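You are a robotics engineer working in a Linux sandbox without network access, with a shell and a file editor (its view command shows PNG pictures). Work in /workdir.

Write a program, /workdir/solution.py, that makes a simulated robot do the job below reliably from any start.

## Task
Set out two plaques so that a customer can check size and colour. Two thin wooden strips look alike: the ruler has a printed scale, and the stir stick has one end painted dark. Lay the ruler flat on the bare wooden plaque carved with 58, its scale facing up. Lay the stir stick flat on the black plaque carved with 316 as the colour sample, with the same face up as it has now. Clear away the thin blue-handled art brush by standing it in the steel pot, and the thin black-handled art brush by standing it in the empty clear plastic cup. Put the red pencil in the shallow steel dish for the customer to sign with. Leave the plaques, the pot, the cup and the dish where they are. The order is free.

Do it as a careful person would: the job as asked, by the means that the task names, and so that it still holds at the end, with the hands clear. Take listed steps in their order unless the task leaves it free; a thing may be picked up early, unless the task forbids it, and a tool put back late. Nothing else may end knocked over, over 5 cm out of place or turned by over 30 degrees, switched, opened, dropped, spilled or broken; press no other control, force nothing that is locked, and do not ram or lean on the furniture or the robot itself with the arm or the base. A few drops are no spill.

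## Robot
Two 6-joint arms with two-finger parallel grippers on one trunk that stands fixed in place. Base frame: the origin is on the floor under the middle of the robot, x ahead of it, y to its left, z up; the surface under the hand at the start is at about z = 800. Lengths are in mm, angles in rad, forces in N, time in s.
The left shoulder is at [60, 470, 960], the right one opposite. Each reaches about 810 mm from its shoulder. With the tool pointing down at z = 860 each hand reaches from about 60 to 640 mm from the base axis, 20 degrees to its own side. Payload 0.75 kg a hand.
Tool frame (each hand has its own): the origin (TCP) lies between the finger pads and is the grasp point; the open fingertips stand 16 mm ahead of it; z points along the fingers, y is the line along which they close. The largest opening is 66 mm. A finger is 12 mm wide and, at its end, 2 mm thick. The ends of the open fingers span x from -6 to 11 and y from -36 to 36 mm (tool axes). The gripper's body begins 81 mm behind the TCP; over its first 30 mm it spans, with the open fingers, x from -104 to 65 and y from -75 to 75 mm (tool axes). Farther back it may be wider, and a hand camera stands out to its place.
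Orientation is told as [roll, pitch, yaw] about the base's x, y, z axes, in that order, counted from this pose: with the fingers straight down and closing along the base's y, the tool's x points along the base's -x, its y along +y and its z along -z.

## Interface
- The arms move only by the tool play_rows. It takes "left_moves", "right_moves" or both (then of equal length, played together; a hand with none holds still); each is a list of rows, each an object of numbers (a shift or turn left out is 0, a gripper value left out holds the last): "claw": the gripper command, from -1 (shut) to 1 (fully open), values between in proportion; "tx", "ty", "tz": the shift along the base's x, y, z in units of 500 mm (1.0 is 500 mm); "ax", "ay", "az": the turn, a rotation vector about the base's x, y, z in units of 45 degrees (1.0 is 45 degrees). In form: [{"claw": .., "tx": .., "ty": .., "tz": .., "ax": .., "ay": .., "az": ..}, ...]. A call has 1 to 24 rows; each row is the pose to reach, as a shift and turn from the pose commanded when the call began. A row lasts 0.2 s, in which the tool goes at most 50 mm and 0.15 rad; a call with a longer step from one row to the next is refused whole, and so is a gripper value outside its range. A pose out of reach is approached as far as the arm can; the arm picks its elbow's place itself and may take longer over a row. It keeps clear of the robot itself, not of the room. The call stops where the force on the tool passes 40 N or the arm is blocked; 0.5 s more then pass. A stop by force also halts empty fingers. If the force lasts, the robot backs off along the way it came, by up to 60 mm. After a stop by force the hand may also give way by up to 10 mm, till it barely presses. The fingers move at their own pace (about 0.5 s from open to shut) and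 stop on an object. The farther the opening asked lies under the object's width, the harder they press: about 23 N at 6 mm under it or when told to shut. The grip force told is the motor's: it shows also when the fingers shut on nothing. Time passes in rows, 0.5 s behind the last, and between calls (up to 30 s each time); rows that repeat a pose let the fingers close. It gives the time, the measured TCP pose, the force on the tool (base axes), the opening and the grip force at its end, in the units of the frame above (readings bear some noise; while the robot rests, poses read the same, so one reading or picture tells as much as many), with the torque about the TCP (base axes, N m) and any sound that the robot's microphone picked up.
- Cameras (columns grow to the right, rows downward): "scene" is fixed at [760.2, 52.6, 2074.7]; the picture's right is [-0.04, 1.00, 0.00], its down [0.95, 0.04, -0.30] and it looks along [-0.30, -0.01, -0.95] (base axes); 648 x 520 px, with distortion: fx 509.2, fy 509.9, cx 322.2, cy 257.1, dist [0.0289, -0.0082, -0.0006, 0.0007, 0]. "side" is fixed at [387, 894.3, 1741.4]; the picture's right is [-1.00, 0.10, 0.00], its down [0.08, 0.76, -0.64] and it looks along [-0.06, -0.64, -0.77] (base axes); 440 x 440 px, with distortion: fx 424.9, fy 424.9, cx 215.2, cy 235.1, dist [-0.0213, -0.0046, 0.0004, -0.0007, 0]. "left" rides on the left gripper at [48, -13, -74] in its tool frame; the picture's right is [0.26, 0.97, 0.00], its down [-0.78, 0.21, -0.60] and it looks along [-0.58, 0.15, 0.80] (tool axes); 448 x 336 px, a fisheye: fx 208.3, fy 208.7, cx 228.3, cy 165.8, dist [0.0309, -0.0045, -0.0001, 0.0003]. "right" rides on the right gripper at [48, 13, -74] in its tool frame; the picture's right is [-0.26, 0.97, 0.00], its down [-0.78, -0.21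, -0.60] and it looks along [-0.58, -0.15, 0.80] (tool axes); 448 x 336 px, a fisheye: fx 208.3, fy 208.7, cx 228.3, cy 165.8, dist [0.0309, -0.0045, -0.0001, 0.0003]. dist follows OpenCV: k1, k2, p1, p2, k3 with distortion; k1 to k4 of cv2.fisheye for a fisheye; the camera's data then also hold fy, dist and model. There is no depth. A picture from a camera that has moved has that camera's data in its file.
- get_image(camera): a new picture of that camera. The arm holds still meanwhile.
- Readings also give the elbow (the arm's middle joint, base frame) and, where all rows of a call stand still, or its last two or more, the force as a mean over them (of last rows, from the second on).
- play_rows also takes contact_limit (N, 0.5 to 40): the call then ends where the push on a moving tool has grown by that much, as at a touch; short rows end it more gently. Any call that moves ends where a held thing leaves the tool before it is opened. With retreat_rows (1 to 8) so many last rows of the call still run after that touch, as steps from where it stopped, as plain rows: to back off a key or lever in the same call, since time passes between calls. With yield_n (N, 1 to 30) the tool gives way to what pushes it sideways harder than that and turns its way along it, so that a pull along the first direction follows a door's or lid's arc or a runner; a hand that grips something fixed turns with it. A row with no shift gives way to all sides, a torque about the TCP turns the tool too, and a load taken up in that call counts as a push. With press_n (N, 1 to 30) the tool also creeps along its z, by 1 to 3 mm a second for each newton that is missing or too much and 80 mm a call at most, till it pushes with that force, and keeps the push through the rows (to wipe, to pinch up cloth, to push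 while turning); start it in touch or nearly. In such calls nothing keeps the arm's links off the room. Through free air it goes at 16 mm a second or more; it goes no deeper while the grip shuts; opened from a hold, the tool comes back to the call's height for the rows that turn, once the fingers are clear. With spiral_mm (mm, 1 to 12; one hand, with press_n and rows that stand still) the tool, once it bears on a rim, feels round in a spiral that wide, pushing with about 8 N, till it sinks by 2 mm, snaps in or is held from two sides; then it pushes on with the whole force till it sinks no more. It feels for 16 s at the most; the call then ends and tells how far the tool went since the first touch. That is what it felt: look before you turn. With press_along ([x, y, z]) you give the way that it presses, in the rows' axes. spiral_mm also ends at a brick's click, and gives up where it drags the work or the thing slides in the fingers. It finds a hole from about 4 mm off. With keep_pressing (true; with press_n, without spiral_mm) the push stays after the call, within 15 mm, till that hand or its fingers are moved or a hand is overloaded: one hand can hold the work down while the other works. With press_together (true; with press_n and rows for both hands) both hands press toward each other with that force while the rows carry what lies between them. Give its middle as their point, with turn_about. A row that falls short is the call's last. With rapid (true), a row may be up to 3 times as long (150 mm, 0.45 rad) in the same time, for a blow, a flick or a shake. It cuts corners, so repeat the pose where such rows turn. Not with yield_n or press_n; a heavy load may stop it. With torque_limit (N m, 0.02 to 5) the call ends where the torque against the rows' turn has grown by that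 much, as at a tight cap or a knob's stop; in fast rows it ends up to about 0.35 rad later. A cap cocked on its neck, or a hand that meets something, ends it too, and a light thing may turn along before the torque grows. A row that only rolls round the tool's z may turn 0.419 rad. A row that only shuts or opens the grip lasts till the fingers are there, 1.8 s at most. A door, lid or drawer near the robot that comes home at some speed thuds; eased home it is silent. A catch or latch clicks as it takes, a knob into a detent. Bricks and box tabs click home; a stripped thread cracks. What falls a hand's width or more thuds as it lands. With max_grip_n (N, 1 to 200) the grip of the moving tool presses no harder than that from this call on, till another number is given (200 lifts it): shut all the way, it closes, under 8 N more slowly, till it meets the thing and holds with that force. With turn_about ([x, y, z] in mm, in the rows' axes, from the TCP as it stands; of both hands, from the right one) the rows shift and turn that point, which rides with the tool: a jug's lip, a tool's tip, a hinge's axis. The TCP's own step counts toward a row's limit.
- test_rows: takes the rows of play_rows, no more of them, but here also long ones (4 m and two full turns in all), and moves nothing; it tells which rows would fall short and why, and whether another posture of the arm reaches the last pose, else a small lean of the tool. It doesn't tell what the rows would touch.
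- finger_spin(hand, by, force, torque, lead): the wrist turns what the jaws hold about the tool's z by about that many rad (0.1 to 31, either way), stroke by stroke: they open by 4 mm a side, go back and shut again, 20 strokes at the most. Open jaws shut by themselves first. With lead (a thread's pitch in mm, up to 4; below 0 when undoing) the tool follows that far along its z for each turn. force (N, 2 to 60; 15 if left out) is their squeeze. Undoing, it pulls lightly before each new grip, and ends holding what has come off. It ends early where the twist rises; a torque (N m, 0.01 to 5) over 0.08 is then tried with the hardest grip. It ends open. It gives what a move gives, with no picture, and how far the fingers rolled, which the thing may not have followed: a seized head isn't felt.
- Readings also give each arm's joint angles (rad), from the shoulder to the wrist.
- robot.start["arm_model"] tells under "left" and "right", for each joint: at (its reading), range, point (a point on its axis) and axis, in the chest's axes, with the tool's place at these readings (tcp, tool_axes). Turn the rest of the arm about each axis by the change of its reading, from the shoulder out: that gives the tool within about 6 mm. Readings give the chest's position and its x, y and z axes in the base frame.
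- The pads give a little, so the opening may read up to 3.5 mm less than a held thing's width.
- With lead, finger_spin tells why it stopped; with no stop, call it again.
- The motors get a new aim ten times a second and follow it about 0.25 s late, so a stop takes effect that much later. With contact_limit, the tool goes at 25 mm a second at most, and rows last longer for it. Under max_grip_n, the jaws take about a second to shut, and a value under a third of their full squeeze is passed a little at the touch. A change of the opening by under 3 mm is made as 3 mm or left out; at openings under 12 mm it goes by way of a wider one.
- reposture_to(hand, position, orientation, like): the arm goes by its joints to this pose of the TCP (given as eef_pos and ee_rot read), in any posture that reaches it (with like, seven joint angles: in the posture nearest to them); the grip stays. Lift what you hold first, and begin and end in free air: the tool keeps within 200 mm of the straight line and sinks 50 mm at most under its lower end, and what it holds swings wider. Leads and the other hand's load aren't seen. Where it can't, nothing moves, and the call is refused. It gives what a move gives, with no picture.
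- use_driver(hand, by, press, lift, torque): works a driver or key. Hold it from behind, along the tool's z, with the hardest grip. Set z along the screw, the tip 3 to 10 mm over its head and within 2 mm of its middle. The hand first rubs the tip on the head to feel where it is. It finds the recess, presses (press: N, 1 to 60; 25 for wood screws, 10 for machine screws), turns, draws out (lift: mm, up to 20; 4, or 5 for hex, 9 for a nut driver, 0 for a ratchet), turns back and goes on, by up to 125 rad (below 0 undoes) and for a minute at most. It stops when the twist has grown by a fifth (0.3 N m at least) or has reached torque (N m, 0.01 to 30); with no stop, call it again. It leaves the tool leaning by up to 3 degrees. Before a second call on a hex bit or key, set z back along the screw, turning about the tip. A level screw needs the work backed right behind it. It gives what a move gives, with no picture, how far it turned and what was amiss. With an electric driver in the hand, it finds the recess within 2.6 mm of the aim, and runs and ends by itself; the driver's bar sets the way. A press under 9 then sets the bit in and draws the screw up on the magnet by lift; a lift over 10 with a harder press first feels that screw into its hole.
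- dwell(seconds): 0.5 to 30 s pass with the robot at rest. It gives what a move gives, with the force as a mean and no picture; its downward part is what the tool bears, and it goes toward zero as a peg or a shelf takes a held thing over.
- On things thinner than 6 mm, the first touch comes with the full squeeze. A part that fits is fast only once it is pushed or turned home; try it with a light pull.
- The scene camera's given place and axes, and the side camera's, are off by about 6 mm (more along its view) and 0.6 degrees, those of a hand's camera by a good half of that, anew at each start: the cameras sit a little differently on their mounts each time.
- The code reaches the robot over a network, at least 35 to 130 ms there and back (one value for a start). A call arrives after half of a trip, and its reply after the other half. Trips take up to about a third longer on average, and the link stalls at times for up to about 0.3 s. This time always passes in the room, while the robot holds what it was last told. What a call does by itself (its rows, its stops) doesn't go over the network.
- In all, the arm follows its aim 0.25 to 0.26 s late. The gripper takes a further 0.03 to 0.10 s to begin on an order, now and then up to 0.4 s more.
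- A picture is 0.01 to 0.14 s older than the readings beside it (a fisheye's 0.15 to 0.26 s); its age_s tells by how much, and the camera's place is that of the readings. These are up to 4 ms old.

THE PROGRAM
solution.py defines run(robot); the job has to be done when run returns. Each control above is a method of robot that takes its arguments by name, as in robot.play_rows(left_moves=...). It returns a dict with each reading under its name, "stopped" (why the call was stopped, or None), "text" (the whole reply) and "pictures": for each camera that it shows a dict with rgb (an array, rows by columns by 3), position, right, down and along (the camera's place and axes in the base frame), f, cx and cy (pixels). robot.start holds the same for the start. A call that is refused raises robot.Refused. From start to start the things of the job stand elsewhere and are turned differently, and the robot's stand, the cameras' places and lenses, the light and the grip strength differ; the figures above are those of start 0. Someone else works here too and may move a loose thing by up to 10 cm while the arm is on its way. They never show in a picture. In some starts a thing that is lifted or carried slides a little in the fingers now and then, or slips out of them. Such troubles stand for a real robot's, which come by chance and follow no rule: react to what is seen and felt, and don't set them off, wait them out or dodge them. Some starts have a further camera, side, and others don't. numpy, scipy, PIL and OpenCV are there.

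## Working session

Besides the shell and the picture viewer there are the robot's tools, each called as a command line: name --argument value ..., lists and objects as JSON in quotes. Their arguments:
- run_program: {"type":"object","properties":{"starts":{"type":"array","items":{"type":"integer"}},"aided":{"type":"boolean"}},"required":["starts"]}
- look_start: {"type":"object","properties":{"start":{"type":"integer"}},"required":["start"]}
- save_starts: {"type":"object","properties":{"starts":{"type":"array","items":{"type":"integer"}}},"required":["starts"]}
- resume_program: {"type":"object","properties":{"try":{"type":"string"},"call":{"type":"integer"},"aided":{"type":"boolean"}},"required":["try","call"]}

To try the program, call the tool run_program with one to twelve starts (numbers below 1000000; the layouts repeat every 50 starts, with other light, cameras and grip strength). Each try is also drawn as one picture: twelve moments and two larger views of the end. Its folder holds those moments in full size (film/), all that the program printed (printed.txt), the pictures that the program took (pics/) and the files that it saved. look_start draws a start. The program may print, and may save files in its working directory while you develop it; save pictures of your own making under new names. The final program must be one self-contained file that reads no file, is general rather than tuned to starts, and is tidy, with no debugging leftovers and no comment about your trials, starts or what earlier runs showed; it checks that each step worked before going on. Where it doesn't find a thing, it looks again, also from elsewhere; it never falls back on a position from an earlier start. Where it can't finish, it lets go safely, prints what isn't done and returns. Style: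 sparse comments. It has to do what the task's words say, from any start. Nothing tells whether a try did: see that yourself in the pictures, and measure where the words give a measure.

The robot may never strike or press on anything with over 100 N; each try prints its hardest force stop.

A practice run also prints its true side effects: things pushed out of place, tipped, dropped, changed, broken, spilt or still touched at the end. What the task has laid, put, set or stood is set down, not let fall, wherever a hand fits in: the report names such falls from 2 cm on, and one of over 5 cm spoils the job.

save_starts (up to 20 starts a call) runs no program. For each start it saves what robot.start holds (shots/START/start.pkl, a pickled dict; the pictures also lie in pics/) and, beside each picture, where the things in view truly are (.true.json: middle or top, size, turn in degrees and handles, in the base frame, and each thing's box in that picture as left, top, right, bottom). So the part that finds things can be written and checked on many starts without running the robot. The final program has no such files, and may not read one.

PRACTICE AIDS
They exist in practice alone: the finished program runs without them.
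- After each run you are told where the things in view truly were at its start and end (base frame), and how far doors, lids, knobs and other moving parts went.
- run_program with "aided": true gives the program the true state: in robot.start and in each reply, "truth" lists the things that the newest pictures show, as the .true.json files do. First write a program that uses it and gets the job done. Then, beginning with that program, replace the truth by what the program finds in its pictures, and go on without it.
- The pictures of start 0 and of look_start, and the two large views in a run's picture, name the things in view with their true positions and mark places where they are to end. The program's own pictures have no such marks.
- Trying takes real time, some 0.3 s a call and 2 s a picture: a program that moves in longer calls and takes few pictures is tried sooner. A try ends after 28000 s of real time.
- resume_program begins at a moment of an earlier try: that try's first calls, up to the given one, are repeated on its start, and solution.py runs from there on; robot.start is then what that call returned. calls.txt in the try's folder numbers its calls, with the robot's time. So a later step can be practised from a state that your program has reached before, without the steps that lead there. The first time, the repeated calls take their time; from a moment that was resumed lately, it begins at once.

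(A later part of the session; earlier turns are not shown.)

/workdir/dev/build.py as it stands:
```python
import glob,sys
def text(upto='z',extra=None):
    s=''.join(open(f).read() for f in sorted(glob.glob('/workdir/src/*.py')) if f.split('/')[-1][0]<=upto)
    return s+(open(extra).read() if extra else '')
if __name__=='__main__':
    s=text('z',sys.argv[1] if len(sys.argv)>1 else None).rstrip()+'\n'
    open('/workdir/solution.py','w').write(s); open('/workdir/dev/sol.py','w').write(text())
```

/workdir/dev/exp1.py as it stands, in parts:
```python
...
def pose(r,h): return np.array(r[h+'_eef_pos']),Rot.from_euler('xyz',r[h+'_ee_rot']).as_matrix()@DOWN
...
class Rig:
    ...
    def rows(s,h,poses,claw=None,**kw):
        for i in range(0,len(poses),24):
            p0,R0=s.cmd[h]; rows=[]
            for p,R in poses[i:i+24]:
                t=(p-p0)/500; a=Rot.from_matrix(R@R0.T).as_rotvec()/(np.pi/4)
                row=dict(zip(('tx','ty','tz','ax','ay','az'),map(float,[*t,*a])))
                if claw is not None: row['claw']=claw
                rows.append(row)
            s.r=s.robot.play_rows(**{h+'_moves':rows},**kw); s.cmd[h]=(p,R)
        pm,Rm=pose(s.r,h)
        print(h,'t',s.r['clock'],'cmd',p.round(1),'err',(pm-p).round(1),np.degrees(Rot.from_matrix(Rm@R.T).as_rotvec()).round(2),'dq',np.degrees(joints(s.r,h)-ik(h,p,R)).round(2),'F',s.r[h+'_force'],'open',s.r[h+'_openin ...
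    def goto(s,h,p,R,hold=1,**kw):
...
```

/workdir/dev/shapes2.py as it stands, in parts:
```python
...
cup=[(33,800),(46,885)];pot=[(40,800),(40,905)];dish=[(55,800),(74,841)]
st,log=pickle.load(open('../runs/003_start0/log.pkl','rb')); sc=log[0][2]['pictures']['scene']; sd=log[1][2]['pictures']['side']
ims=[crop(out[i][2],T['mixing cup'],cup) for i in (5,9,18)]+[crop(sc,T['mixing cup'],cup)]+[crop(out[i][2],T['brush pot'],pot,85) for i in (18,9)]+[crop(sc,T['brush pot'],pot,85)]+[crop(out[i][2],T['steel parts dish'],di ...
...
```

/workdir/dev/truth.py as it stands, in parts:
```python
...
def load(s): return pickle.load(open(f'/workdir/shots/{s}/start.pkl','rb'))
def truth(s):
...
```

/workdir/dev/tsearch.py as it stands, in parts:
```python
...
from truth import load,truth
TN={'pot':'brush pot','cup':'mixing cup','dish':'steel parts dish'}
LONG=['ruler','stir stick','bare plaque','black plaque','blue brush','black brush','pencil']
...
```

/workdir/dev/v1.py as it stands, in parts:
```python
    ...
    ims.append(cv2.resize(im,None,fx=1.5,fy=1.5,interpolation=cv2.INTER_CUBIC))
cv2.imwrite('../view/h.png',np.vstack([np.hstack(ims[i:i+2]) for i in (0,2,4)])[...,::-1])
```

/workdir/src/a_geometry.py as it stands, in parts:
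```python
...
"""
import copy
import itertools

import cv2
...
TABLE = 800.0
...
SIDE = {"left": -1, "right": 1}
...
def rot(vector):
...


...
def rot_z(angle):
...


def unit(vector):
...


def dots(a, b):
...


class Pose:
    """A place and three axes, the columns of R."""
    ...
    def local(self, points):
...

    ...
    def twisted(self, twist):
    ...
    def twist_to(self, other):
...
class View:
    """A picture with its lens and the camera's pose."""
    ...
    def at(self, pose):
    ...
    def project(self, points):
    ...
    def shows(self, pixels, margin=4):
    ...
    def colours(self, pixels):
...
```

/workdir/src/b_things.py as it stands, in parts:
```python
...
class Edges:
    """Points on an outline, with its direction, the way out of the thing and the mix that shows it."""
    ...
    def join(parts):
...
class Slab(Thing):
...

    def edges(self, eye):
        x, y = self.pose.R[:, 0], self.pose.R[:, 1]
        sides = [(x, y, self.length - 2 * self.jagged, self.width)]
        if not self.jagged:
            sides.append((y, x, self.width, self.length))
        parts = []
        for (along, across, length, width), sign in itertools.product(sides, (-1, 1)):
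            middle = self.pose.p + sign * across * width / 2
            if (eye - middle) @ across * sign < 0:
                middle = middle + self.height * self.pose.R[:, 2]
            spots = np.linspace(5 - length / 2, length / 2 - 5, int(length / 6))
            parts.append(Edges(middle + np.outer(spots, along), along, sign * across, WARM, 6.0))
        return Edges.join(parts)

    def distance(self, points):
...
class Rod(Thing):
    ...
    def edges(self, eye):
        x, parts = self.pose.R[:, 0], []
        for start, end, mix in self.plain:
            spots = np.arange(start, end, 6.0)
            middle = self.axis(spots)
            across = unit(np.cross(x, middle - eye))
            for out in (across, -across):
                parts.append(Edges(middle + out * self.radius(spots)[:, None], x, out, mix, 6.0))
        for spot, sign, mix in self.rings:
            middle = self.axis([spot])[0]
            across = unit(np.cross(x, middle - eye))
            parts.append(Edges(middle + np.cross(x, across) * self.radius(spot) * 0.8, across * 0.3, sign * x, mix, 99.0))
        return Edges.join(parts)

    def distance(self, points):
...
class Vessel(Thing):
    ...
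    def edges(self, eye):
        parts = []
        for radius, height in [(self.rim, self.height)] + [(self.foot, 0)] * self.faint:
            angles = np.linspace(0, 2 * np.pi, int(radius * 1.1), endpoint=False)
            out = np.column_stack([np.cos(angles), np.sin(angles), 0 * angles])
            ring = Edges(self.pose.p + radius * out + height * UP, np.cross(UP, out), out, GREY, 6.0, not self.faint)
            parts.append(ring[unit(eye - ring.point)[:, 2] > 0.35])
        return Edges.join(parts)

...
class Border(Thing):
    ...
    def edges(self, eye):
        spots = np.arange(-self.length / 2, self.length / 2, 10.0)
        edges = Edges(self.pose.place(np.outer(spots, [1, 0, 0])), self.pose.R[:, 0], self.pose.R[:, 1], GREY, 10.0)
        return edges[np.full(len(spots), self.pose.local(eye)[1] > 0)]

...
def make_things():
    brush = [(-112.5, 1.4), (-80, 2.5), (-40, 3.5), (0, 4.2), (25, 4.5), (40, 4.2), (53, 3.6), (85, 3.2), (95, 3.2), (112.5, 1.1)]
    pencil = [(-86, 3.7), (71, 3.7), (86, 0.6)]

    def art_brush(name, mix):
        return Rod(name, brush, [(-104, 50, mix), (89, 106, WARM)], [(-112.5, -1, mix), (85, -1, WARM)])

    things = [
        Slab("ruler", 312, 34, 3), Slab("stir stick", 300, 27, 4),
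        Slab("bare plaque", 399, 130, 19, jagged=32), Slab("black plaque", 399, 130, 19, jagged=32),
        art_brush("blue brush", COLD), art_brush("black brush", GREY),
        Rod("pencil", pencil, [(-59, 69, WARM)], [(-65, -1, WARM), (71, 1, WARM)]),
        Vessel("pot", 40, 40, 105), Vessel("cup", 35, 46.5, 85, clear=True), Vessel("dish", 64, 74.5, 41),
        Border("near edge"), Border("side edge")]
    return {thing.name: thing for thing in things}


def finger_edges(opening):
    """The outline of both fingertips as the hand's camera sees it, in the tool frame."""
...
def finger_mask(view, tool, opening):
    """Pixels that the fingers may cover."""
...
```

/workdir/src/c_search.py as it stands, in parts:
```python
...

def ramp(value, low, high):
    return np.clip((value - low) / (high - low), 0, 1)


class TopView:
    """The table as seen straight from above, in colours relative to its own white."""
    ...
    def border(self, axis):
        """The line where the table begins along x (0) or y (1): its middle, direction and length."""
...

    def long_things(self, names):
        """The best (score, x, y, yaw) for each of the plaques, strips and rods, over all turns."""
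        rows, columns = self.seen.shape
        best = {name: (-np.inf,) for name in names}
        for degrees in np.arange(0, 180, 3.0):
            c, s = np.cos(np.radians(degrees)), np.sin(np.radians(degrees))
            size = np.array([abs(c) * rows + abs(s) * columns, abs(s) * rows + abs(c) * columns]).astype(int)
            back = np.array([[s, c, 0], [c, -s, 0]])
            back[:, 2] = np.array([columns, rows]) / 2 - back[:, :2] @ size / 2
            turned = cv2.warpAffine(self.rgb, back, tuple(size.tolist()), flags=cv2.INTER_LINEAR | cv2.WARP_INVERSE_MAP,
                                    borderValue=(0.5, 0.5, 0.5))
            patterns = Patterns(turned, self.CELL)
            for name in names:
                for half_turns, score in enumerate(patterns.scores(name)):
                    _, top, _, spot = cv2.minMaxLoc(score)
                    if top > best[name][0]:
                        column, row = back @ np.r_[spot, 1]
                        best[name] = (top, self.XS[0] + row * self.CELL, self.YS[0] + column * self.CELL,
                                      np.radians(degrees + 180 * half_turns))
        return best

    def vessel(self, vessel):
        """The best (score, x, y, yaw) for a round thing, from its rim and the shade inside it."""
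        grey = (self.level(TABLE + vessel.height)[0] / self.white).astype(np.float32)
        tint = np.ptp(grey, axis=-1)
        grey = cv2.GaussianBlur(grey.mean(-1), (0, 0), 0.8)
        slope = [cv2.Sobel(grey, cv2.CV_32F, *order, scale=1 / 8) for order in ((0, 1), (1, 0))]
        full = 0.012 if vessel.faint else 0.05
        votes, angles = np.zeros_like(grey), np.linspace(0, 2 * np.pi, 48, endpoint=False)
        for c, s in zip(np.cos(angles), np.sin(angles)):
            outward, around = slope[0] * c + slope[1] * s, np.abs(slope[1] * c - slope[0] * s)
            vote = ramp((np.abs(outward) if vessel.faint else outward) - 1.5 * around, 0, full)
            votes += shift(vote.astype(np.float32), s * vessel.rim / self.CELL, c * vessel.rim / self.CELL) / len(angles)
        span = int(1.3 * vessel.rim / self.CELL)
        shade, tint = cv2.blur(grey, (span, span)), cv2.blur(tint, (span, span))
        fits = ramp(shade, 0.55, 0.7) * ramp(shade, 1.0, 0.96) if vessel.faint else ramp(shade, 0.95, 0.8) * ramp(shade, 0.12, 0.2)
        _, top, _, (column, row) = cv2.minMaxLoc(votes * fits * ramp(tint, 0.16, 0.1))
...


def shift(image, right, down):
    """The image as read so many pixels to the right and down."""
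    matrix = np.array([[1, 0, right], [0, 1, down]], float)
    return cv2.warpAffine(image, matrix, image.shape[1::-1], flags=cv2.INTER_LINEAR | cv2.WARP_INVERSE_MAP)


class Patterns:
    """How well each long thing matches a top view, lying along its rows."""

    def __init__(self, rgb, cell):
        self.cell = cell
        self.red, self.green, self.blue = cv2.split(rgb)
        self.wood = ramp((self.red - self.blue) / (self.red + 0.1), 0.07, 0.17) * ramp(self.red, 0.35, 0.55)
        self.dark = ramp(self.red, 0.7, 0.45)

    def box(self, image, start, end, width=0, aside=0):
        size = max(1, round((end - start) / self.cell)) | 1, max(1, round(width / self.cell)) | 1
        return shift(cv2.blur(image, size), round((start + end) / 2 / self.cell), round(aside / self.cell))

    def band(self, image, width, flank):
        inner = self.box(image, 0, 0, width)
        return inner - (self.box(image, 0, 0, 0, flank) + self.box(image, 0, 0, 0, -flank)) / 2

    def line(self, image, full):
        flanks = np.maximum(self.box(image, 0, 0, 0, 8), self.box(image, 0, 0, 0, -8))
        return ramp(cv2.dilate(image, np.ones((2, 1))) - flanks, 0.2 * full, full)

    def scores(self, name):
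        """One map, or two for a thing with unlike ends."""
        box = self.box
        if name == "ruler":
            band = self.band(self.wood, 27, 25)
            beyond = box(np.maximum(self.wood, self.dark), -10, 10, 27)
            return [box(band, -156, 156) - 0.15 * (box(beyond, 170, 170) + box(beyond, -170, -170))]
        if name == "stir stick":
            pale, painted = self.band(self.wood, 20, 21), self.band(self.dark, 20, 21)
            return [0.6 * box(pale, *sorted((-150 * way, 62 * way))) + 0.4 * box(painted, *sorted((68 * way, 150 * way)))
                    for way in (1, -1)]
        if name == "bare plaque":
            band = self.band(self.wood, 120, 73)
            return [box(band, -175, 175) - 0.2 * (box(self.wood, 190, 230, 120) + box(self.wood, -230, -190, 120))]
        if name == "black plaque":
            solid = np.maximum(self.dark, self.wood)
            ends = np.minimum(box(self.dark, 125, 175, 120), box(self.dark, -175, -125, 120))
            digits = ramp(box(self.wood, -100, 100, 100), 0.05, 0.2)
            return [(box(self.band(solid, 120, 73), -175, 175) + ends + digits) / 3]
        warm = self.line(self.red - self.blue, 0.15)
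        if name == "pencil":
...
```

View /workdir/view/h.png

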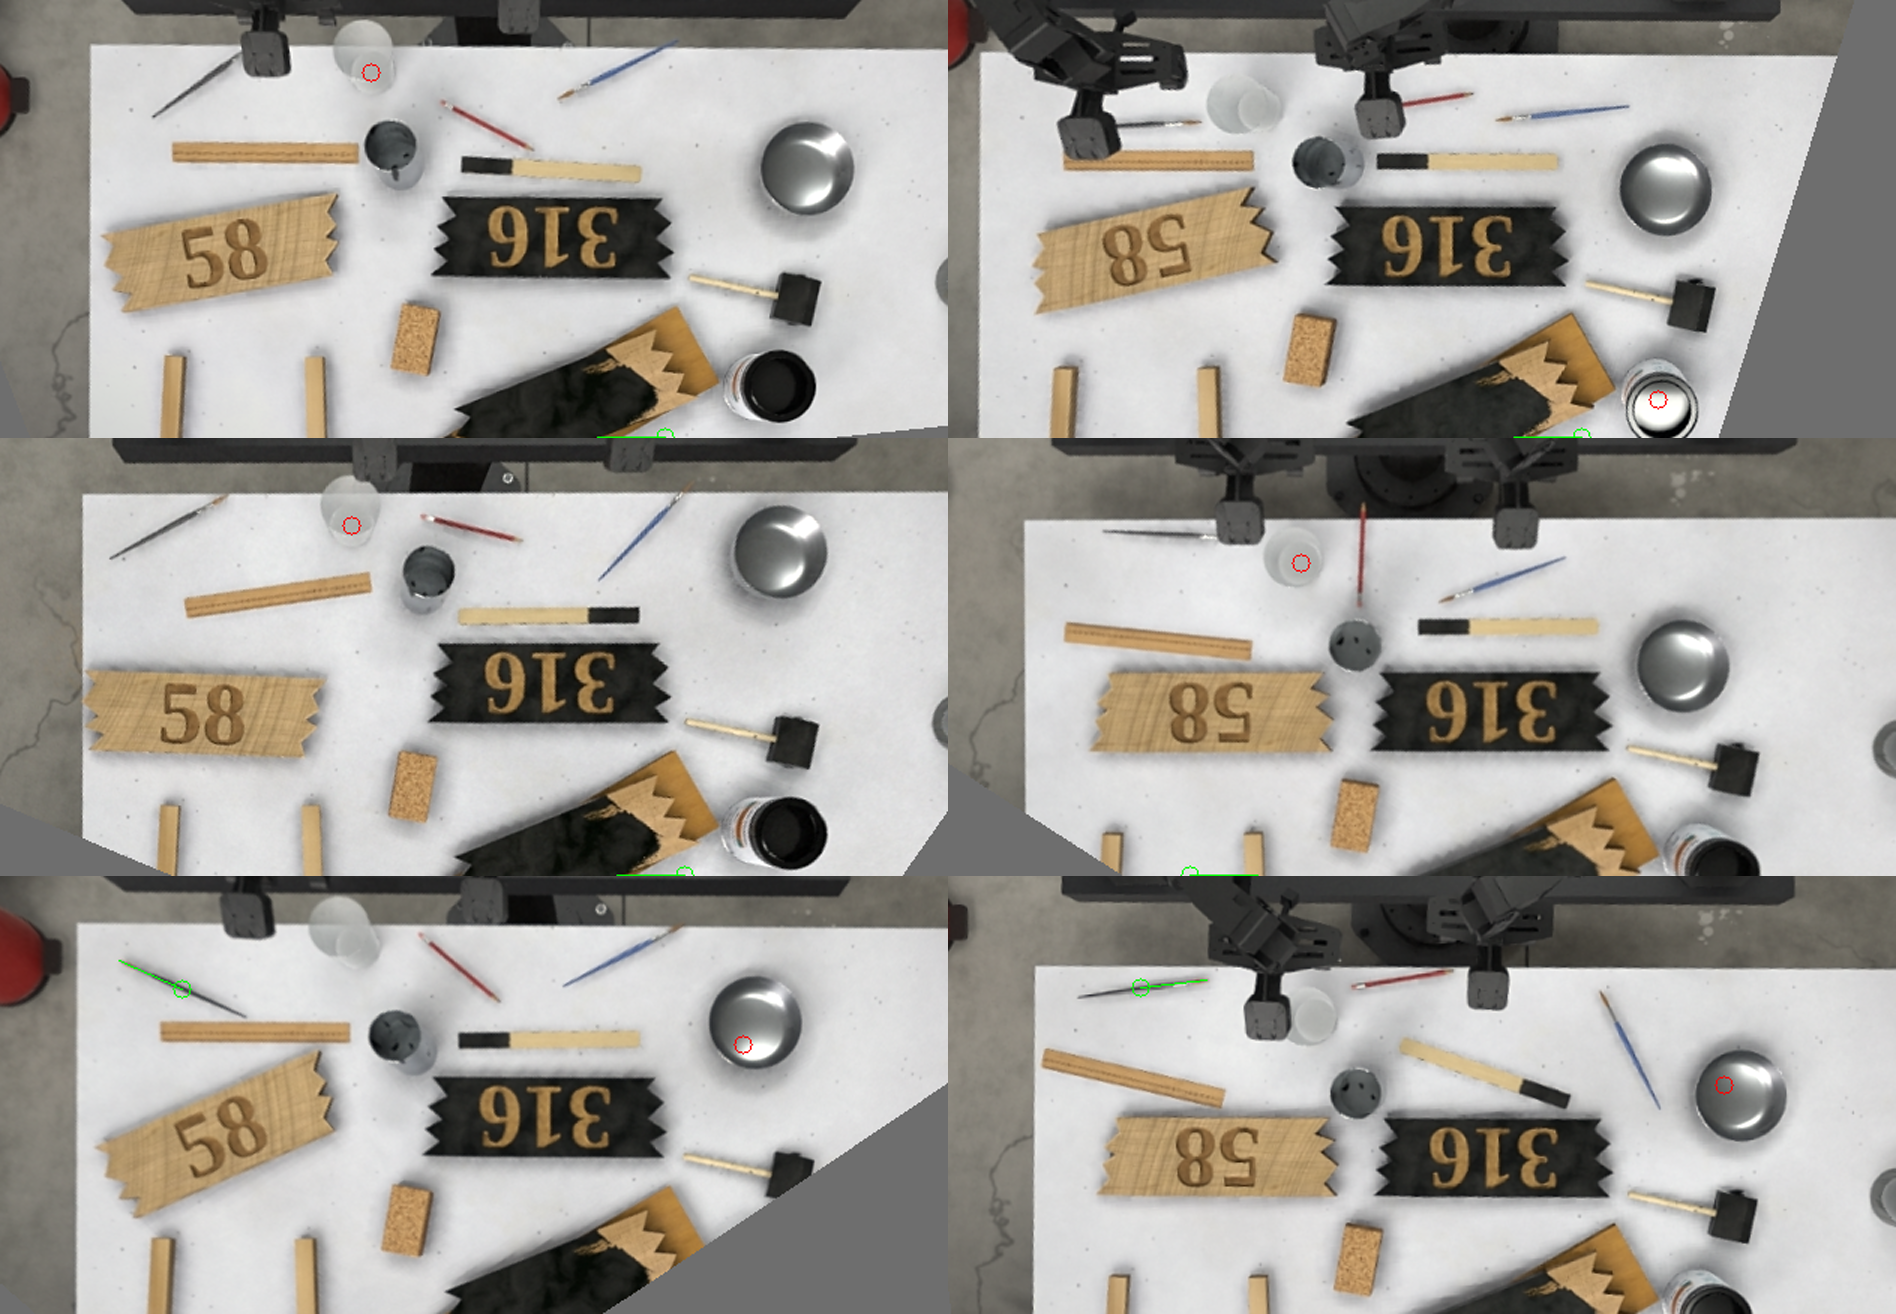

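```bash
cd /workdir/src; python3 - <<'E'
s=open('c_search.py').read()
s=s.replace("""    return cv2.warpAffine(image, matrix, image.shape[1::-1], flags=cv2.INTER_LINEAR | cv2.WARP_INVERSE_MAP)
""","""    return cv2.warpAffine(image, matrix, image.shape[1::-1], flags=cv2.INTER_LINEAR | cv2.WARP_INVERSE_MAP,
                          borderMode=cv2.BORDER_REPLICATE)
""")
a=s.index("    def long_things"); b=s.index("def shift(")
s=s[:a]+'''    def long_things(self, things):
        """The best (score, x, y, yaw) for each of the plaques, strips and rods, over all turns."""
        rows, columns = self.seen.shape
        best = {thing.name: (-np.inf,) for thing in things}
        eye = self.view.pose.p
        for degrees in np.arange(0, 180, 3.0) if things else ():
            c, s = np.cos(np.radians(degrees)), np.sin(np.radians(degrees))
            size = np.array([abs(c) * rows + abs(s) * columns, abs(s) * rows + abs(c) * columns]).astype(int)
            back = np.array([[s, c, 0], [c, -s, 0]])
            back[:, 2] = np.array([columns, rows]) / 2 - back[:, :2] @ size / 2
            turned = cv2.warpAffine(self.rgb, back, tuple(size.tolist()), flags=cv2.INTER_LINEAR | cv2.WARP_INVERSE_MAP,
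                                    borderValue=(0.5, 0.5, 0.5))
            patterns = Patterns(turned, self.CELL)
            for thing in things:
                for half_turns, score in enumerate(patterns.scores(thing.name)):
                    _, top, _, spot = cv2.minMaxLoc(score)
                    if top > best[thing.name][0]:
                        place = self.GRID[0, 0] + (back @ np.r_[spot, 1])[::-1] * self.CELL
                        place += (eye[:2] - place) * (0.7 * thing.height - 3) / (eye[2] - TABLE)
                        best[thing.name] = (top, *place, np.radians(degrees + 180 * half_turns))
        return best

    def vessel(self, vessel):
        """The best (score, x, y, yaw) for a round thing, from its rim and the shade inside it."""
        rgb = (self.level(TABLE + vessel.height)[0] / self.white).astype(np.float32)
        grey = cv2.GaussianBlur(rgb.mean(-1), (0, 0), 0.8)
        slope = [cv2.Sobel(grey, cv2.CV_32F, *order, scale=1 / 8) for order in ((0, 1), (1, 0))]
        full = 0.012 if vessel.faint else 0.05
        votes, angles = np.zeros_like(grey), np.linspace(0, 2 * np.pi, 48, endpoint=False)
        for c, s in zip(np.cos(angles), np.sin(angles)):
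            outward, around = slope[0] * c + slope[1] * s, np.abs(slope[1] * c - slope[0] * s)
            vote = ramp((np.abs(outward) if vessel.faint else outward) - 1.5 * around, 0, full)
            votes += shift(vote, s * vessel.rim / self.CELL, c * vessel.rim / self.CELL) / len(angles)
        disc = cv2.getStructuringElement(cv2.MORPH_ELLIPSE, (int(1.8 * vessel.rim / self.CELL) | 1,) * 2).astype(np.float32)

        def inside(image):
            return cv2.filter2D(image, -1, disc / disc.sum())

        shade = inside(grey)
        if vessel.faint:
            spread = np.sqrt(np.maximum(inside(grey ** 2) - shade ** 2, 0))
            fits = ramp(shade, 0.6, 0.72) * ramp(shade, 1.0, 0.96) * ramp(spread, 0.17, 0.11)
        else:
            fits = ramp(shade, 0.95, 0.8) * ramp(shade, 0.12, 0.2)
        _, top, _, (column, row) = cv2.minMaxLoc(votes * fits * ramp(inside(np.ptp(rgb, axis=-1)), 0.16, 0.1))
        return top, self.XS[row], self.YS[column], 0.0


'''+s[b:]
s=s.replace("""def ramp(value, low, high):
    return np.clip((value - low) / (high - low), 0, 1)""","""def ramp(value, low, high):
    return np.clip((value - float(low)) / float(high - low), 0, 1)""")
s=s.replace("slope[0] * c + slope[1] * s, np.abs(slope[1] * c - slope[0] * s)","slope[0] * c + slope[1] * s, np.abs(slope[1] * c - slope[0] * s)").replace("for c, s in zip(np.cos(angles), np.sin(angles)):","for c, s in zip(np.cos(angles).tolist(), np.sin(angles).tolist()):")
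a=s.index("class Patterns")
s=s[:a]+'''class Patterns:
    """How well each long thing matches a top view, lying along its rows."""

    def __init__(self, rgb, cell):
        self.cell = cell
        self.red, self.green, self.blue = cv2.split(rgb)

    @functools.cached_property
    def wood(self):
        return ramp((self.red - self.blue) / (self.red + 0.1), 0.07, 0.17) * ramp(self.red, 0.35, 0.55)

    @functools.cached_property
    def dark(self):
        return ramp(self.red, 0.7, 0.45)

    @functools.cached_property
    def warm_line(self):
        return self.line(self.red - self.blue, 0.15)

    @functools.cached_property
    def blue_line(self):
        return self.line(self.blue - self.red, 0.1)

    def box(self, image, start, end, width=0, aside=0):
        size = round(abs(end - start) / self.cell) | 1, round(width / self.cell) | 1
        mean = image if size == (1, 1) else cv2.blur(image, size)
        return np.roll(mean, (-round(aside / self.cell), -round((start + end) / 2 / self.cell)), (0, 1))

    def band(self, image, width, flank):
        return self.box(image, 0, 0, width) - (self.box(image, 0, 0, 0, flank) + self.box(image, 0, 0, 0, -flank)) / 2

    def line(self, image, full):
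        flanks = np.maximum(self.box(image, 0, 0, 0, 8), self.box(image, 0, 0, 0, -8))
        return ramp(cv2.dilate(image, np.ones((2, 1))) - flanks, 0.2 * full, full)

    def two_parts(self, first, first_span, second, second_span, share):
        return [share * self.box(first, *way * np.array(first_span)) + (1 - share) * self.box(second, *way * np.array(second_span))
                for way in (1, -1)]

    def scores(self, name):
        """One map, or one for each way round if the ends are unlike."""
        box = self.box
        if name == "ruler":
            beyond = np.maximum(self.wood, self.dark)
            ends = box(beyond, 160, 180, 27) + box(beyond, -180, -160, 27)
            return [box(self.band(self.wood, 27, 25), -156, 156) - 0.15 * ends]
        if name == "stir stick":
            return self.two_parts(self.band(self.wood, 20, 21), (-150, 62), self.band(self.dark, 20, 21), (68, 150), 0.6)
        if name == "bare plaque":
            ends = box(self.wood, 183, 225, 120) + box(self.wood, -225, -183, 120)
            return [box(self.band(self.wood, 120, 73), -183, 183) - 0.15 * ends]
        if name == "black plaque":
            solid = np.maximum(self.dark, self.wood)
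            ends = np.minimum(box(self.dark, 125, 183, 120), box(self.dark, -183, -125, 120))
            digits = ramp(box(self.wood, -100, 100, 100), 0.05, 0.2)
            return [(box(self.band(solid, 120, 73), -183, 183) + ends + digits) / 3]
        if name == "pencil":
            return self.two_parts(self.line(self.red - self.green, 0.14), (-65, 71), self.warm_line, (72, 82), 0.94)
        if name == "blue brush":
            handle = self.blue_line
        else:
            handle = self.line(1 - self.red, 0.3) * (1 - self.blue_line) * (1 - self.warm_line)
        return self.two_parts(handle, (-105, 53), self.warm_line, (86, 108), 0.75)


'''
open('c_search.py','w').write(s)
s=open('a_geometry.py').read().replace("import copy\n","import copy\nimport functools\n"); open('a_geometry.py','w').write(s)
s=open('b_things.py').read()
s=s.replace("def edges(self, eye):","def edges(self, view):").replace("        x, y = self.pose.R[:, 0], self.pose.R[:, 1]\n","        eye, x, y = view.pose.p, self.pose.R[:, 0], self.pose.R[:, 1]\n").replace("        x, parts = self.pose.R[:, 0], []","        eye, x, parts = view.pose.p, self.pose.R[:, 0], []")
s=s.replace("""            for out in (across, -across):
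                parts.append(Edges(middle + out * self.radius(spots)[:, None], x, out, mix, 6.0))""","""            blur = 1.3 * np.linalg.norm(middle - eye, axis=1) / view.focal[0]
            radius = (self.radius(spots) ** 4 + blur ** 4) ** 0.25
            for out in (across, -across):
                parts.append(Edges(middle + out * radius[:, None], x, out, mix, 6.0))""")
s=s.replace("unit(eye - ring.point)","unit(view.pose.p - ring.point)").replace("self.pose.local(eye)[1]","self.pose.local(view.pose.p)[1]")
open('b_things.py','w').write(s)
E
cat > d_world.py <<'E'
# ---------------------------------------------------------------- what is known, refined by every picture

def spread(shift_mm, turn_degrees):
    return np.r_[np.broadcast_to(shift_mm, 3), np.radians(np.broadcast_to(turn_degrees, 3))]


class World:
    """A Kalman filter over the things' poses, the cameras' mounts and the errors of the hands' readings."""

    DRIFT = spread(2.5, 1.2)
    IN_HAND = spread([2.0, 0.4, 1.0], [1.5, 2.5, 0.8])
    SLIDE = spread([2.5, 0.1, 1.5], [0.5, 2.5, 0.3])
    FOUND = np.array([5.0, 5.0, 0.03])
    UNSTEADY = np.array([0.3, 0.3, 0.001])

    def __init__(self, mounts):
        self.things = make_things()
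        self.mounts = mounts
        self.readings = {}
        self.held = dict.fromkeys(SIDE)
        self.grips = {}
        sigmas = {"scene": spread([5, 5, 10], 0.5), "side": spread(8, 0.5), "fringe": [0.25]}
        for hand in SIDE:
            sigmas.update({(hand, "error"): spread(5, 2.5), (hand, "drift"): self.DRIFT,
                           (hand, "mount"): spread(3.2, 0.2), (hand, "grip"): self.IN_HAND})
        sigmas.update(dict.fromkeys(self.things, self.FOUND))
        ends = np.cumsum([len(sigma) for sigma in sigmas.values()])
        self.at = {key: slice(end - len(sigma), end) for (key, sigma), end in zip(sigmas.items(), ends)}
        self.x = np.zeros(ends[-1])
        self.P = np.diag(np.concatenate(list(sigmas.values())) ** 2)
        self.rng = np.random.default_rng(0)

    def reset(self, key, value, sigma):
        part = self.at[key]
        self.x[part] = value
        self.P[part, :] = self.P[:, part] = 0
        self.P[part, part] = np.diag(np.square(sigma))

    def loosen(self, key, sigma):
        self.P[self.at[key], self.at[key]] += np.diag(np.square(sigma))

    def put(self, thing, place, floor=TABLE):
        """Starts to follow a thing at (x, y, yaw)."""
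        self.reset(thing.name, place, self.FOUND)
        thing.floor, thing.pose = floor, Pose([*place[:2], floor], rot_z(place[2]))

    def take(self, hand, thing, grip):
        self.held[hand], self.grips[hand] = thing, grip
        self.reset((hand, "grip"), 0, self.IN_HAND)
        self.refresh()

    def let_go(self, hand):
        thing, self.held[hand] = self.held[hand], None
        thing.pose = None

    def grip(self, hand):
        """The held thing's pose in the tool frame."""
        return Pose(self.x[self.at[hand, "grip"]][:3], rot(self.x[self.at[hand, "grip"]][3:])) @ self.grips[hand]

    def error(self, hand):
        return self.x[self.at[hand, "error"]] + self.x[self.at[hand, "drift"]]

    def tool(self, hand):
        return self.readings[hand].twisted(self.error(hand))

    def lying(self):
        return [thing for thing in self.things.values() if thing.pose and thing not in self.held.values()]

    def refresh(self):
        for thing in self.lying():
            x, y, yaw = self.x[self.at[thing.name]]
            thing.pose = Pose([x, y, thing.floor], rot_z(yaw))
        for hand, thing in self.held.items():
            if thing:
                thing.pose = self.tool(hand) @ self.grip(hand)

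    def moved(self, hand, reading):
        """A reading's error changes with the posture, so what was learnt of it fades along the way."""
        if hand in self.readings:
            twist = self.readings[hand].twist_to(reading)
            keep = np.exp(-np.linalg.norm(twist[:3]) / 1500 - np.linalg.norm(twist[3:]) / 6)
            part = self.at[hand, "drift"]
            self.x[part] *= keep
            self.P[part, :] *= keep
            self.P[:, part] *= keep
            self.loosen((hand, "drift"), self.DRIFT * np.sqrt(1 - keep ** 2))
        self.readings[hand] = reading
        self.refresh()

    def true_view(self, camera, view):
        if camera in SIDE:
            return view.at(self.tool(camera) @ self.mounts[camera].twisted(self.x[self.at[camera, "mount"]]))
        return view.at(view.pose.twisted(self.x[self.at[camera]]))

    def unhidden(self, view, thing, edges):
        """Which edge points have nothing but the table before and behind them."""
        eye = view.pose.p
        beside = edges.point + 3 * edges.out
        ray = unit(beside - eye)
        clear = ray[:, 2] < -0.15
        for other in self.things.values():
            if other is thing or not other.pose or (thing.floor > TABLE and isinstance(other, Slab)):
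                continue
            if other in self.held.values():
                ends = other.pose.place(np.outer(np.linspace(-0.5, 0.5, 40), [other.length, 0, 0])) - eye
                gaps = np.linalg.norm(np.cross(ends[None], ray[:, None]), axis=-1).min(1)
                clear &= gaps > other.width / 2 + 4
                continue
            heights = other.floor + np.linspace(0, other.height, 2 + int(other.height / 12))
            reach = (heights[None] - eye[2]) / np.minimum(ray[:, 2:], -0.01)
            near = other.distance(eye + reach[..., None] * ray[:, None]) < 1.5
            if isinstance(thing, Vessel) or thing in self.held.values():
                near &= reach < np.linalg.norm(beside - eye, axis=1)[:, None] + (0 if isinstance(thing, Vessel) else 1e9)
            clear &= ~near.any(1)
        return clear

    def measure_plan(self, camera, view, opening, skip):
        """Every visible edge point: its pixel, its normal and how it shifts along that with the state."""
        hand = camera if camera in SIDE else None
        groups = [(thing, thing.edges(view)) for thing in self.things.values()
                  if thing.pose and thing.name not in skip and (thing not in self.held.values() or thing is self.held.get(hand))]
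        if hand:
            tool = self.tool(hand)
            covered = finger_mask(view, tool, opening)
        parts, owners = [], []
        for thing, edges in groups:
            pixels = view.project(edges.point)
            keep = view.shows(pixels)
            if hand:
                column, row = np.where(keep[:, None], pixels, 0).astype(int).T
                keep &= ~covered[row, column]
            edges = edges[keep]
            if keep.any():
                parts.append(edges[self.unhidden(view, thing, edges)])
                owners += [thing.name] * len(parts[-1].point)
        if hand and not self.held[hand] and opening > 15:
            tips = finger_edges(opening)
            parts.append(Edges(tool.place(tips.point), tips.along @ tool.R.T, tips.out @ tool.R.T, tips.mix, tips.step))
            owners += ["fingers"] * len(tips.point)
        if not owners:
            return None
        edges, owners = Edges.join(parts), np.array(owners)
        pixels = view.project(edges.point)
        slopes = np.stack([view.project(edges.point + 0.1 * axis) - pixels for axis in np.eye(3)], -1) * 10
        along = np.einsum("nij,nj->ni", slopes, edges.along)
        normal = unit(along[:, ::-1] * [1, -1])
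        normal *= np.sign(dots(np.einsum("nij,nj->ni", slopes, edges.out), normal))[:, None]
        pull = np.einsum("ni,nij->nj", normal, slopes)

        def twist_rows(centre):
            return np.hstack([pull, np.cross(edges.point - centre, pull)])

        def in_tool(rows):
            return np.hstack([rows[:, :3] @ tool.R, rows[:, 3:] @ tool.R])

        J = np.zeros((len(pixels), len(self.x)))
        J[:, self.at["fringe"]] = (edges.signed & (owners != "fingers"))[:, None]
        rides = owners == "fingers"
        for thing, _ in groups:
            mine = owners == thing.name
            if thing is self.held.get(hand):
                rides |= mine
                J[mine, self.at[hand, "grip"]] = in_tool(twist_rows(tool.p))[mine]
            else:
                J[mine, self.at[thing.name]] = twist_rows(thing.pose.p)[mine][:, [0, 1, 5]]
        if hand:
            J[:, self.at[hand, "mount"]] = -in_tool(twist_rows(view.pose.p))
            J[:, self.at[hand, "error"]] = J[:, self.at[hand, "drift"]] = -twist_rows(tool.p) * ~rides[:, None]
        else:
            J[:, self.at[camera]] = -twist_rows(view.pose.p)
        pixels = pixels + normal * (J[:, self.at["fringe"]] @ self.x[self.at["fringe"]])[:, None]
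        return EdgeSearch(view, edges, owners, pixels, normal, along, J, np.linalg.norm(pull, axis=1))

    def look(self, camera, view, opening=0.0, skip=()):
        """Fits the state to a picture. Gives, for each thing in view, how much of its outline was there."""
        self.reset("fringe", 0, [0.25])
        for thing in self.lying():
            self.loosen(thing.name, self.UNSTEADY)
        if self.held.get(camera):
            self.loosen((camera, "grip"), self.SLIDE)
        before, doubt, P = self.x.copy(), self.P, self.P
        inverse = np.linalg.inv(self.P)
        for step, reach in enumerate((None, None, 5, 3, 2, 2)):
            search = self.measure_plan(camera, self.true_view(camera, view), opening, skip)
            if search is None:
                self.x = before
                self.refresh()
                return {}
            if reach is None:
                self.x = self.x + search.best_shift(doubt / 9 ** step, self.rng)
            else:
                offset, firm = search.nearest_edges(reach)
                change = np.zeros_like(self.x)
                for _ in range(5):
                    agree = firm / (1 + ((offset - search.J @ change) / (search.noise * reach / 2)) ** 2) ** 2
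                    weight = agree * search.weight / search.noise ** 2
                    P = np.linalg.inv(inverse + search.J.T @ (weight[:, None] * search.J))
                    change = P @ (search.J.T @ (weight * offset) + inverse @ (before - self.x))
                self.x = self.x + change
            self.refresh()
        self.P = (P + P.T) / 2
        self.search, self.agree = search, agree
        there = firm * (np.abs(offset - search.J @ change) < 1.6 * search.noise)
        return {name: (np.average(there[mine], weights=search.weight[mine]), search.weight[mine].sum())
                for name in set(search.owners.tolist()) for mine in [search.owners == name]}


class EdgeSearch:
    """Looks for the picture's edges across the expected ones."""

    def __init__(self, view, edges, owners, pixels, normal, along, J, scale):
        self.view, self.edges, self.owners = view, edges, owners
        self.pixels, self.normal, self.along, self.J = pixels, normal, along, J
        self.weight = np.clip(np.linalg.norm(along, axis=1) * edges.step / 5, 0.02, 1) * np.where(edges.step > 50, 3, 1)
        self.noise = np.hypot(np.where(edges.signed, 0.6, 0.9), 0.25 * scale)

    def strengths(self, reach):
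        """Edge strength every half pixel across the outline; 1 is just clear of the picture's grain."""
        offsets = np.arange(-reach - 2, reach + 2.1, 0.5)
        sideways = self.along * np.minimum(2, 2 / np.maximum(np.linalg.norm(self.along, axis=1, keepdims=True), 1e-6))
        pixels = self.pixels[:, None] + offsets[:, None] * self.normal[:, None]
        level = sum(dots(self.view.colours(pixels + k * sideways[:, None]), self.edges.mix[:, None]) for k in (-1, -0.5, 0, 0.5, 1)) / 5
        slope = 2 * ndimage.gaussian_filter1d(level, 1.6, order=1, axis=1)
        return offsets, np.where(self.edges.signed[:, None], slope / 2.5, np.abs(slope) / 0.8)

    def best_shift(self, doubt, rng):
        """A random search along the most doubtful ways of the state, for when the outlines may be far off."""
        root = np.linalg.cholesky(doubt)
        _, sizes, ways = np.linalg.svd(np.sqrt(self.weight / self.weight.sum())[:, None] * self.J @ root, full_matrices=False)
        if sizes[0] < 0.8:
            return 0
        modes = root @ ways[:min(9, (sizes > 0.25).sum())].T
        effect = self.J @ modes
        blur = max(1.0, sizes[0] / 2.5)
        offsets, strength = self.strengths(int(min(45, 4 * sizes[0] + 4)))
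        strength = np.clip(strength / 2.5 - 0.2, 0, 1)
        mean, scatter, rows = np.zeros(modes.shape[1]), np.eye(modes.shape[1]), np.arange(len(effect))
        for width in np.geomspace(blur, 0.7, 8):
            wide = ndimage.gaussian_filter1d(ndimage.maximum_filter1d(strength, int(width) * 2 + 1, axis=1), 1.5 * width, axis=1)
            tries = mean + rng.standard_normal((1500, len(mean))) @ np.linalg.cholesky(scatter).T
            index = np.clip(((tries @ effect.T - offsets[0]) * 2 + 0.5).astype(int), 0, len(offsets) - 1)
            score = wide[rows, index] @ self.weight - 0.5 * dots(tries, tries)
            best = tries[np.argsort(-score)[:80]]
            mean, scatter = best.mean(0), 1.2 * np.atleast_2d(np.cov(best.T)) + 1e-6 * np.eye(len(mean))
        return modes @ mean

    def nearest_edges(self, reach):
        offsets, strength = self.strengths(reach)
        left, middle, right = strength[:, 2:-4], strength[:, 3:-3], strength[:, 4:-2]
        peak = (middle >= left) & (middle > right) & (middle > 1)
        pick = (peak * np.sqrt(np.abs(middle)) * np.exp(-0.5 * (offsets[3:-3] / reach) ** 2)).argmax(1)
        a, b, c = (values[np.arange(len(pick)), pick] for values in (left, middle, right))
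        fine = np.clip((a - c) / np.minimum(2 * (a - 2 * b + c), -1e-6), -0.5, 0.5)
        return offsets[3:-3][pick] + fine / 2, peak.any(1).astype(float)


E
cd ../dev; cat > tw.py <<'E'
import time,sys,pickle
from sol import *
from exp1 import pose
from truth import truth
np.set_printoptions(linewidth=220,suppress=True,precision=2)
TN={'pot':'brush pot','cup':'mixing cup','dish':'steel parts dish'}
def setup(st,scene):
    mounts={h:Pose(*pose(st,h)).inverse()@View(st['pictures'][h]).pose for h in SIDE}
    w=World(mounts); v=View(scene); tv=TopView(v); th=w.things
    f=tv.long_things([t for t in th.values() if isinstance(t,(Slab,Rod))])
    for n in TN: f[n]=tv.vessel(th[n])
    for n,x in f.items(): w.put(th[n],x[1:])
    for a,n in enumerate(('near edge','side edge')):
        b=tv.border(a)
        if b: w.put(th[n],b[0]); th[n].length=b[1]
    return w,f,w.look('scene',v)
def errs(w,T):
    o=[]
    for n,t in w.things.items():
        if TN.get(n,n) in T and t.pose:
            tt=T[TN.get(n,n)]; x=w.x[w.at[n]]; dy=0 if n in TN else (np.degrees(x[2])-tt['yaw']+90)%180-90
            o.append(f"{n[:7]} {x[0]-tt['centre'][0]:.1f},{x[1]-tt['centre'][1]:.1f},{dy:.1f}")
    return ' | '.join(o)
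def sup(s): return ' '.join(f'{n[:7]}:{a:.2f}/{b:.0f}' for n,(a,b) in sorted(s.items()))
def draw(w,k=2):
    s=w.search; im=cv2.resize(s.view.rgb.astype(np.uint8),None,fx=k,fy=k,interpolation=cv2.INTER_CUBIC)
    for u,a in zip(s.pixels,w.agree): cv2.circle(im,tuple(((u+.5)*k-.5).round().astype(int).tolist()),1,(0,255,0) if a>.3 else (255,0,0),-1)
    return im
if __name__=='__main__':
    st,log=pickle.load(open('../runs/003_start0/log.pkl','rb')); T=truth(0)
    t0=time.time(); w,f,s=setup(st,log[0][2]['pictures']['scene']); print(time.time()-t0,{n:round(v[0],2) for n,v in f.items()}); print(sup(s)); print(errs(w,T)); ims=[]
    op=iter([42.9,19.8,0,65.9]*2)
    for t,h,r,cmd in log[2:]:
        v=View(r['pictures'][h]); t0=time.time(); w.moved(h,v.pose@w.mounts[h].inverse()); s=w.look(h,v,next(op) if t else 65.9); e=w.error(h)
        A=np.zeros((6,len(w.x))); A[:,w.at[h,'error']]=A[:,w.at[h,'drift']]=np.eye(6); sd=np.sqrt(np.diag(A@w.P@A.T))
        print(h,w.readings[h].p.round(),e[:3],np.degrees(e[3:]),np.degrees(sd[3:]),w.x[w.at[h,'mount']][:3],w.x[w.at['fringe']],sup(s),f'{time.time()-t0:.1f}s'); ims.append(draw(w))
    print(errs(w,T))
    cv2.imwrite('../view/h.png',np.vstack([np.hstack([ims[i] for i in r]) for r in((0,5),(18,22))])[...,::-1])
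E
python3 build.py; export OMP_NUM_THREADS=1; python3 tw.py
```

```text
2.279128313064575 {'ruler': 1.0, 'stir stick': 0.99, 'bare plaque': 0.92, 'black plaque': 0.97, 'blue brush': 0.96, 'black brush': 0.95, 'pencil': 0.98, 'pot': 0.91, 'cup': 0.84, 'dish': 0.84}
bare pl:0.95/54 black b:1.00/32 black p:1.00/54 blue br:1.00/33 cup:0.86/41 dish:0.88/38 near ed:1.00/88 pencil:1.00/26 pot:0.98/22 ruler:1.00/52 side ed:1.00/48 stir st:1.00/49
ruler -10.6,-9.9,-0.4 | stir st -8.9,-10.5,-0.2 | bare pl -10.7,-13.8,-0.1 | black p -9.4,-8.3,-0.2 | blue br -8.6,-11.1,0.6 | black b -10.3,-7.6,-0.2 | pencil -8.2,-7.8,-0.5 | pot -8.5,-10.3,0.0 | cup -9.8,-10.3,0.0 | dish -7.6,-10.8,0.0
right [ 413. -400. 1003.] [-7.94 -6.94  1.37] [ 1.64  0.91 -2.89] [0.25 0.23 0.29] [ 5.4  -0.14 -1.19] [-0.2] bare pl:1.00/42 black b:0.93/59 black p:1.00/1 cup:0.85/7 fingers:1.00/40 near ed:1.00/15 ruler:1.00/93 side ed:1.00/28 0.1s
right [ 416. -400.  928.] [-7.78 -8.    1.6 ] [ 1.46  0.86 -3.36] [0.22 0.21 0.28] [ 5.38 -0.13 -1.25] [-0.24] bare pl:1.00/46 black b:1.00/9 fingers:1.00/40 near ed:1.00/12 ruler:1.00/109 side ed:1.00/25 0.1s
right [ 416. -402.  924.] [-8.44 -8.2   0.56] [ 1.47  0.66 -3.27] [0.19 0.18 0.27] [ 5.35 -0.09 -1.27] [-0.13] bare pl:1.00/38 black b:0.90/31 black p:1.00/15 blue br:0.72/11 cup:0.79/20 fingers:0.97/40 near ed:1.00/18 pencil:1.00/5 ruler:1.00/83 0.1s
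right [ 417. -403.  919.] [-8.77 -9.6   0.83] [ 1.62  0.68 -3.2 ] [0.22 0.23 0.27] [ 5.33 -0.11 -1.3 ] [-0.06] bare pl:1.00/17 black b:1.00/40 fingers:0.95/40 near ed:1.00/23 ruler:1.00/67 side ed:1.00/19 0.1s
right [ 418. -402.  866.] [ -8.95 -10.17   1.41] [ 1.51  0.6  -3.44] [0.2  0.21 0.27] [ 5.32 -0.13 -1.32] [-0.1] bare pl:1.00/8 black b:1.00/38 fingers:1.00/40 near ed:1.00/17 ruler:1.00/66 side ed:1.00/19 0.1s
right [ 415. -403.  864.] [-8.19 -8.84  1.  ] [ 1.37  0.59 -3.48] [0.17 0.19 0.27] [ 5.3  -0.12 -1.33] [-0.12] bare pl:1.00/19 black b:1.00/17 black p:0.98/14 blue br:0.68/10 cup:0.75/12 fingers:1.00/40 near ed:1.00/9 ruler:1.00/82 stir st:0.00/0 0.1s
right [ 564. -381.  880.] [-6.89 -8.88  1.28] [ 1.61  0.86 -2.96] [0.17 0.15 0.26] [ 5.31 -0.14 -1.35] [-0.21] bare pl:1.00/59 black b:1.00/12 black p:1.00/13 fingers:1.00/40 ruler:1.00/32 stir st:0.89/3 0.1s
right [ 564. -384.  871.] [ -7.03 -10.67   0.73] [ 1.71  0.79 -2.95] [0.21 0.15 0.26] [ 5.29 -0.13 -1.37] [-0.23] bare pl:1.00/31 black b:1.00/33 fingers:1.00/40 near ed:1.00/11 ruler:1.00/47 side ed:1.00/25 0.1s
right [ 326. -450.  880.] [-8.03 -8.21  0.08] [ 1.32  0.21 -3.48] [0.16 0.18 0.25] [ 5.28 -0.1  -1.37] [-0.26] bare pl:1.00/12 black b:0.94/48 black p:0.95/11 blue br:0.00/1 cup:0.86/18 fingers:0.62/40 near ed:1.00/41 ruler:1.00/54 stir st:0.72/2 0.1s
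right [ 331. -300. 1096.] [-7.73 -8.86  0.2 ] [ 1.32  1.07 -2.32] [0.18 0.19 0.24] [ 5.26 -0.08 -1.39] [-0.24] bare pl:1.00/36 black b:0.96/45 black p:1.00/4 blue br:1.00/15 cup:0.89/62 fingers:1.00/40 pot:0.95/12 ruler:1.00/51 side ed:1.00/14 stir st:0.97/12 0.1s
right [ 331. -300. 1096.] [-7.76 -9.48  0.53] [ 1.39  1.1  -2.29] [0.16 0.18 0.24] [ 5.26 -0.13 -1.39] [-0.26] bare pl:1.00/13 black b:0.94/45 black p:1.00/4 blue br:1.00/15 cup:0.88/62 fingers:0.95/40 pot:0.89/16 ruler:1.00/47 side ed:1.00/14 stir st:0.97/12 0.1s
right [ 331. -300. 1096.] [-7.82 -9.82  0.66] [ 1.4   1.09 -2.3 ] [0.15 0.17 0.24] [ 5.26 -0.13 -1.39] [-0.26] black b:0.90/45 black p:1.00/8 blue br:1.00/15 cup:0.90/61 pot:0.74/21 ruler:1.00/47 side ed:1.00/16 stir st:0.97/12 0.1s
right [ 331. -300. 1097.] [-7.47 -9.93  0.81] [ 1.42  1.15 -2.27] [0.15 0.16 0.23] [ 5.27 -0.13 -1.43] [-0.23] bare pl:1.00/49 black b:0.89/45 black p:1.00/3 blue br:1.00/15 cup:0.88/61 fingers:0.97/40 pot:1.00/9 ruler:1.00/57 side ed:1.00/17 stir st:0.97/12 0.1s
left [ 416.  203. 1002.] [ -6.15 -10.38  -1.34] [ 3.11 -2.05 -3.03] [0.22 0.24 0.28] [-0.75 -0.4   0.6 ] [-0.05] black p:1.00/47 blue br:0.95/60 dish:1.00/31 fingers:0.95/40 near ed:1.00/14 pencil:1.00/5 pot:1.00/8 stir st:1.00/83 0.1s
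left [419. 201. 927.] [ -5.74 -10.26  -1.57] [ 2.98 -2.03 -3.66] [0.22 0.23 0.28] [-0.75 -0.41  0.61] [-0.02] black p:1.00/53 blue br:0.91/64 dish:1.00/15 fingers:0.70/40 stir st:1.00/74 0.1s
left [416. 203. 923.] [-5.4  -9.5  -1.36] [ 2.46 -1.95 -3.75] [0.18 0.18 0.24] [-0.76 -0.46  0.62] [-0.1] bare pl:1.00/14 black p:1.00/50 blue br:0.94/61 cup:0.78/17 fingers:0.90/40 near ed:1.00/15 pencil:1.00/12 pot:0.51/13 ruler:1.00/13 side ed:1.00/21 stir st:1.00/80 0.1s
left [417. 204. 918.] [-5.44 -9.29 -0.77] [ 2.57 -1.59 -3.86] [0.2  0.21 0.25] [-0.78 -0.51  0.62] [-0.12] black p:1.00/21 blue br:1.00/39 dish:0.88/21 fingers:0.95/40 near ed:1.00/18 pencil:1.00/31 stir st:1.00/63 0.1s
left [419. 202. 867.] [-5.75 -9.92 -1.02] [ 2.45 -1.38 -4.21] [0.22 0.23 0.26] [-0.8  -0.53  0.62] [-0.2] black p:1.00/12 blue br:1.00/40 fingers:1.00/40 near ed:1.00/12 pencil:1.00/29 stir st:1.00/60 0.1s
left [416. 203. 863.] [-6.16 -9.65 -1.64] [ 2.22 -1.74 -4.28] [0.17 0.18 0.24] [-0.81 -0.57  0.63] [-0.18] bare pl:1.00/5 black p:1.00/26 blue br:0.92/57 cup:1.00/6 fingers:1.00/40 near ed:1.00/11 pencil:1.00/5 ruler:0.96/8 stir st:1.00/69 0.1s
left [547. 180. 881.] [-8.17 -9.91 -0.96] [ 2.81 -2.15 -2.94] [0.16 0.18 0.23] [-0.83 -0.58  0.62] [0.03] bare pl:1.00/18 black p:1.00/58 blue br:1.00/22 fingers:0.82/40 pencil:1.00/1 ruler:1.00/1 side ed:0.87/13 stir st:0.92/28 0.1s
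left [545. 185. 864.] [-7.08 -8.76 -0.3 ] [ 2.73 -1.39 -3.14] [0.26 0.15 0.25] [-0.83 -0.63  0.62] [0.05] black p:1.00/36 blue br:0.97/39 fingers:0.68/40 near ed:1.00/7 pencil:0.73/11 stir st:1.00/45 0.1s
left [326. 304. 880.] [-5.97 -9.12 -2.15] [ 2.3  -1.69 -4.46] [0.17 0.22 0.23] [-0.83 -0.65  0.63] [-0.16] black p:1.00/11 blue br:0.84/38 fingers:0.62/40 near ed:1.00/41 pencil:1.00/34 ruler:1.00/11 stir st:1.00/33 0.1s
left [ 331.  300. 1094.] [-5.29 -8.24 -0.65] [ 2.99 -1.82 -2.49] [0.19 0.23 0.24] [-0.82 -0.67  0.63] [-0.13] black p:1.00/11 blue br:0.91/40 dish:0.92/46 fingers:0.93/40 pencil:1.00/34 pot:0.81/2 stir st:1.00/27 0.1s
left [ 331.  300. 1095.] [-5.41 -8.19 -0.78] [ 2.97 -1.85 -2.48] [0.16 0.22 0.23] [-0.82 -0.66  0.64] [-0.18] blue br:0.92/40 dish:0.92/46 fingers:0.85/40 pencil:1.00/34 pot:0.93/6 stir st:1.00/26 0.1s
left [ 331.  300. 1095.] [-5.56 -8.2  -0.87] [ 2.98 -1.92 -2.48] [0.15 0.21 0.23] [-0.82 -0.66  0.64] [-0.16] blue br:0.93/40 dish:0.92/46 pencil:1.00/34 pot:0.96/12 stir st:1.00/37 0.1s
left [ 331.  300. 1096.] [-5.36 -8.25 -0.78] [ 2.97 -1.88 -2.48] [0.14 0.19 0.23] [-0.83 -0.67  0.64] [-0.14] black p:1.00/21 blue br:0.93/40 dish:0.91/43 fingers:0.93/40 pencil:1.00/34 stir st:1.00/28 0.1s
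ruler -7.5,-8.3,-0.1 | stir st -8.8,-8.4,0.2 | bare pl -8.4,-14.0,0.1 | black p -8.4,-8.2,0.1 | blue br -8.0,-10.6,0.4 | black b -7.7,-7.0,0.4 | pencil -7.7,-6.7,-0.1 | pot -6.5,-7.8,0.0 | cup -7.5,-8.1,0.0 | dish -9.6,-9.0,0.0
```

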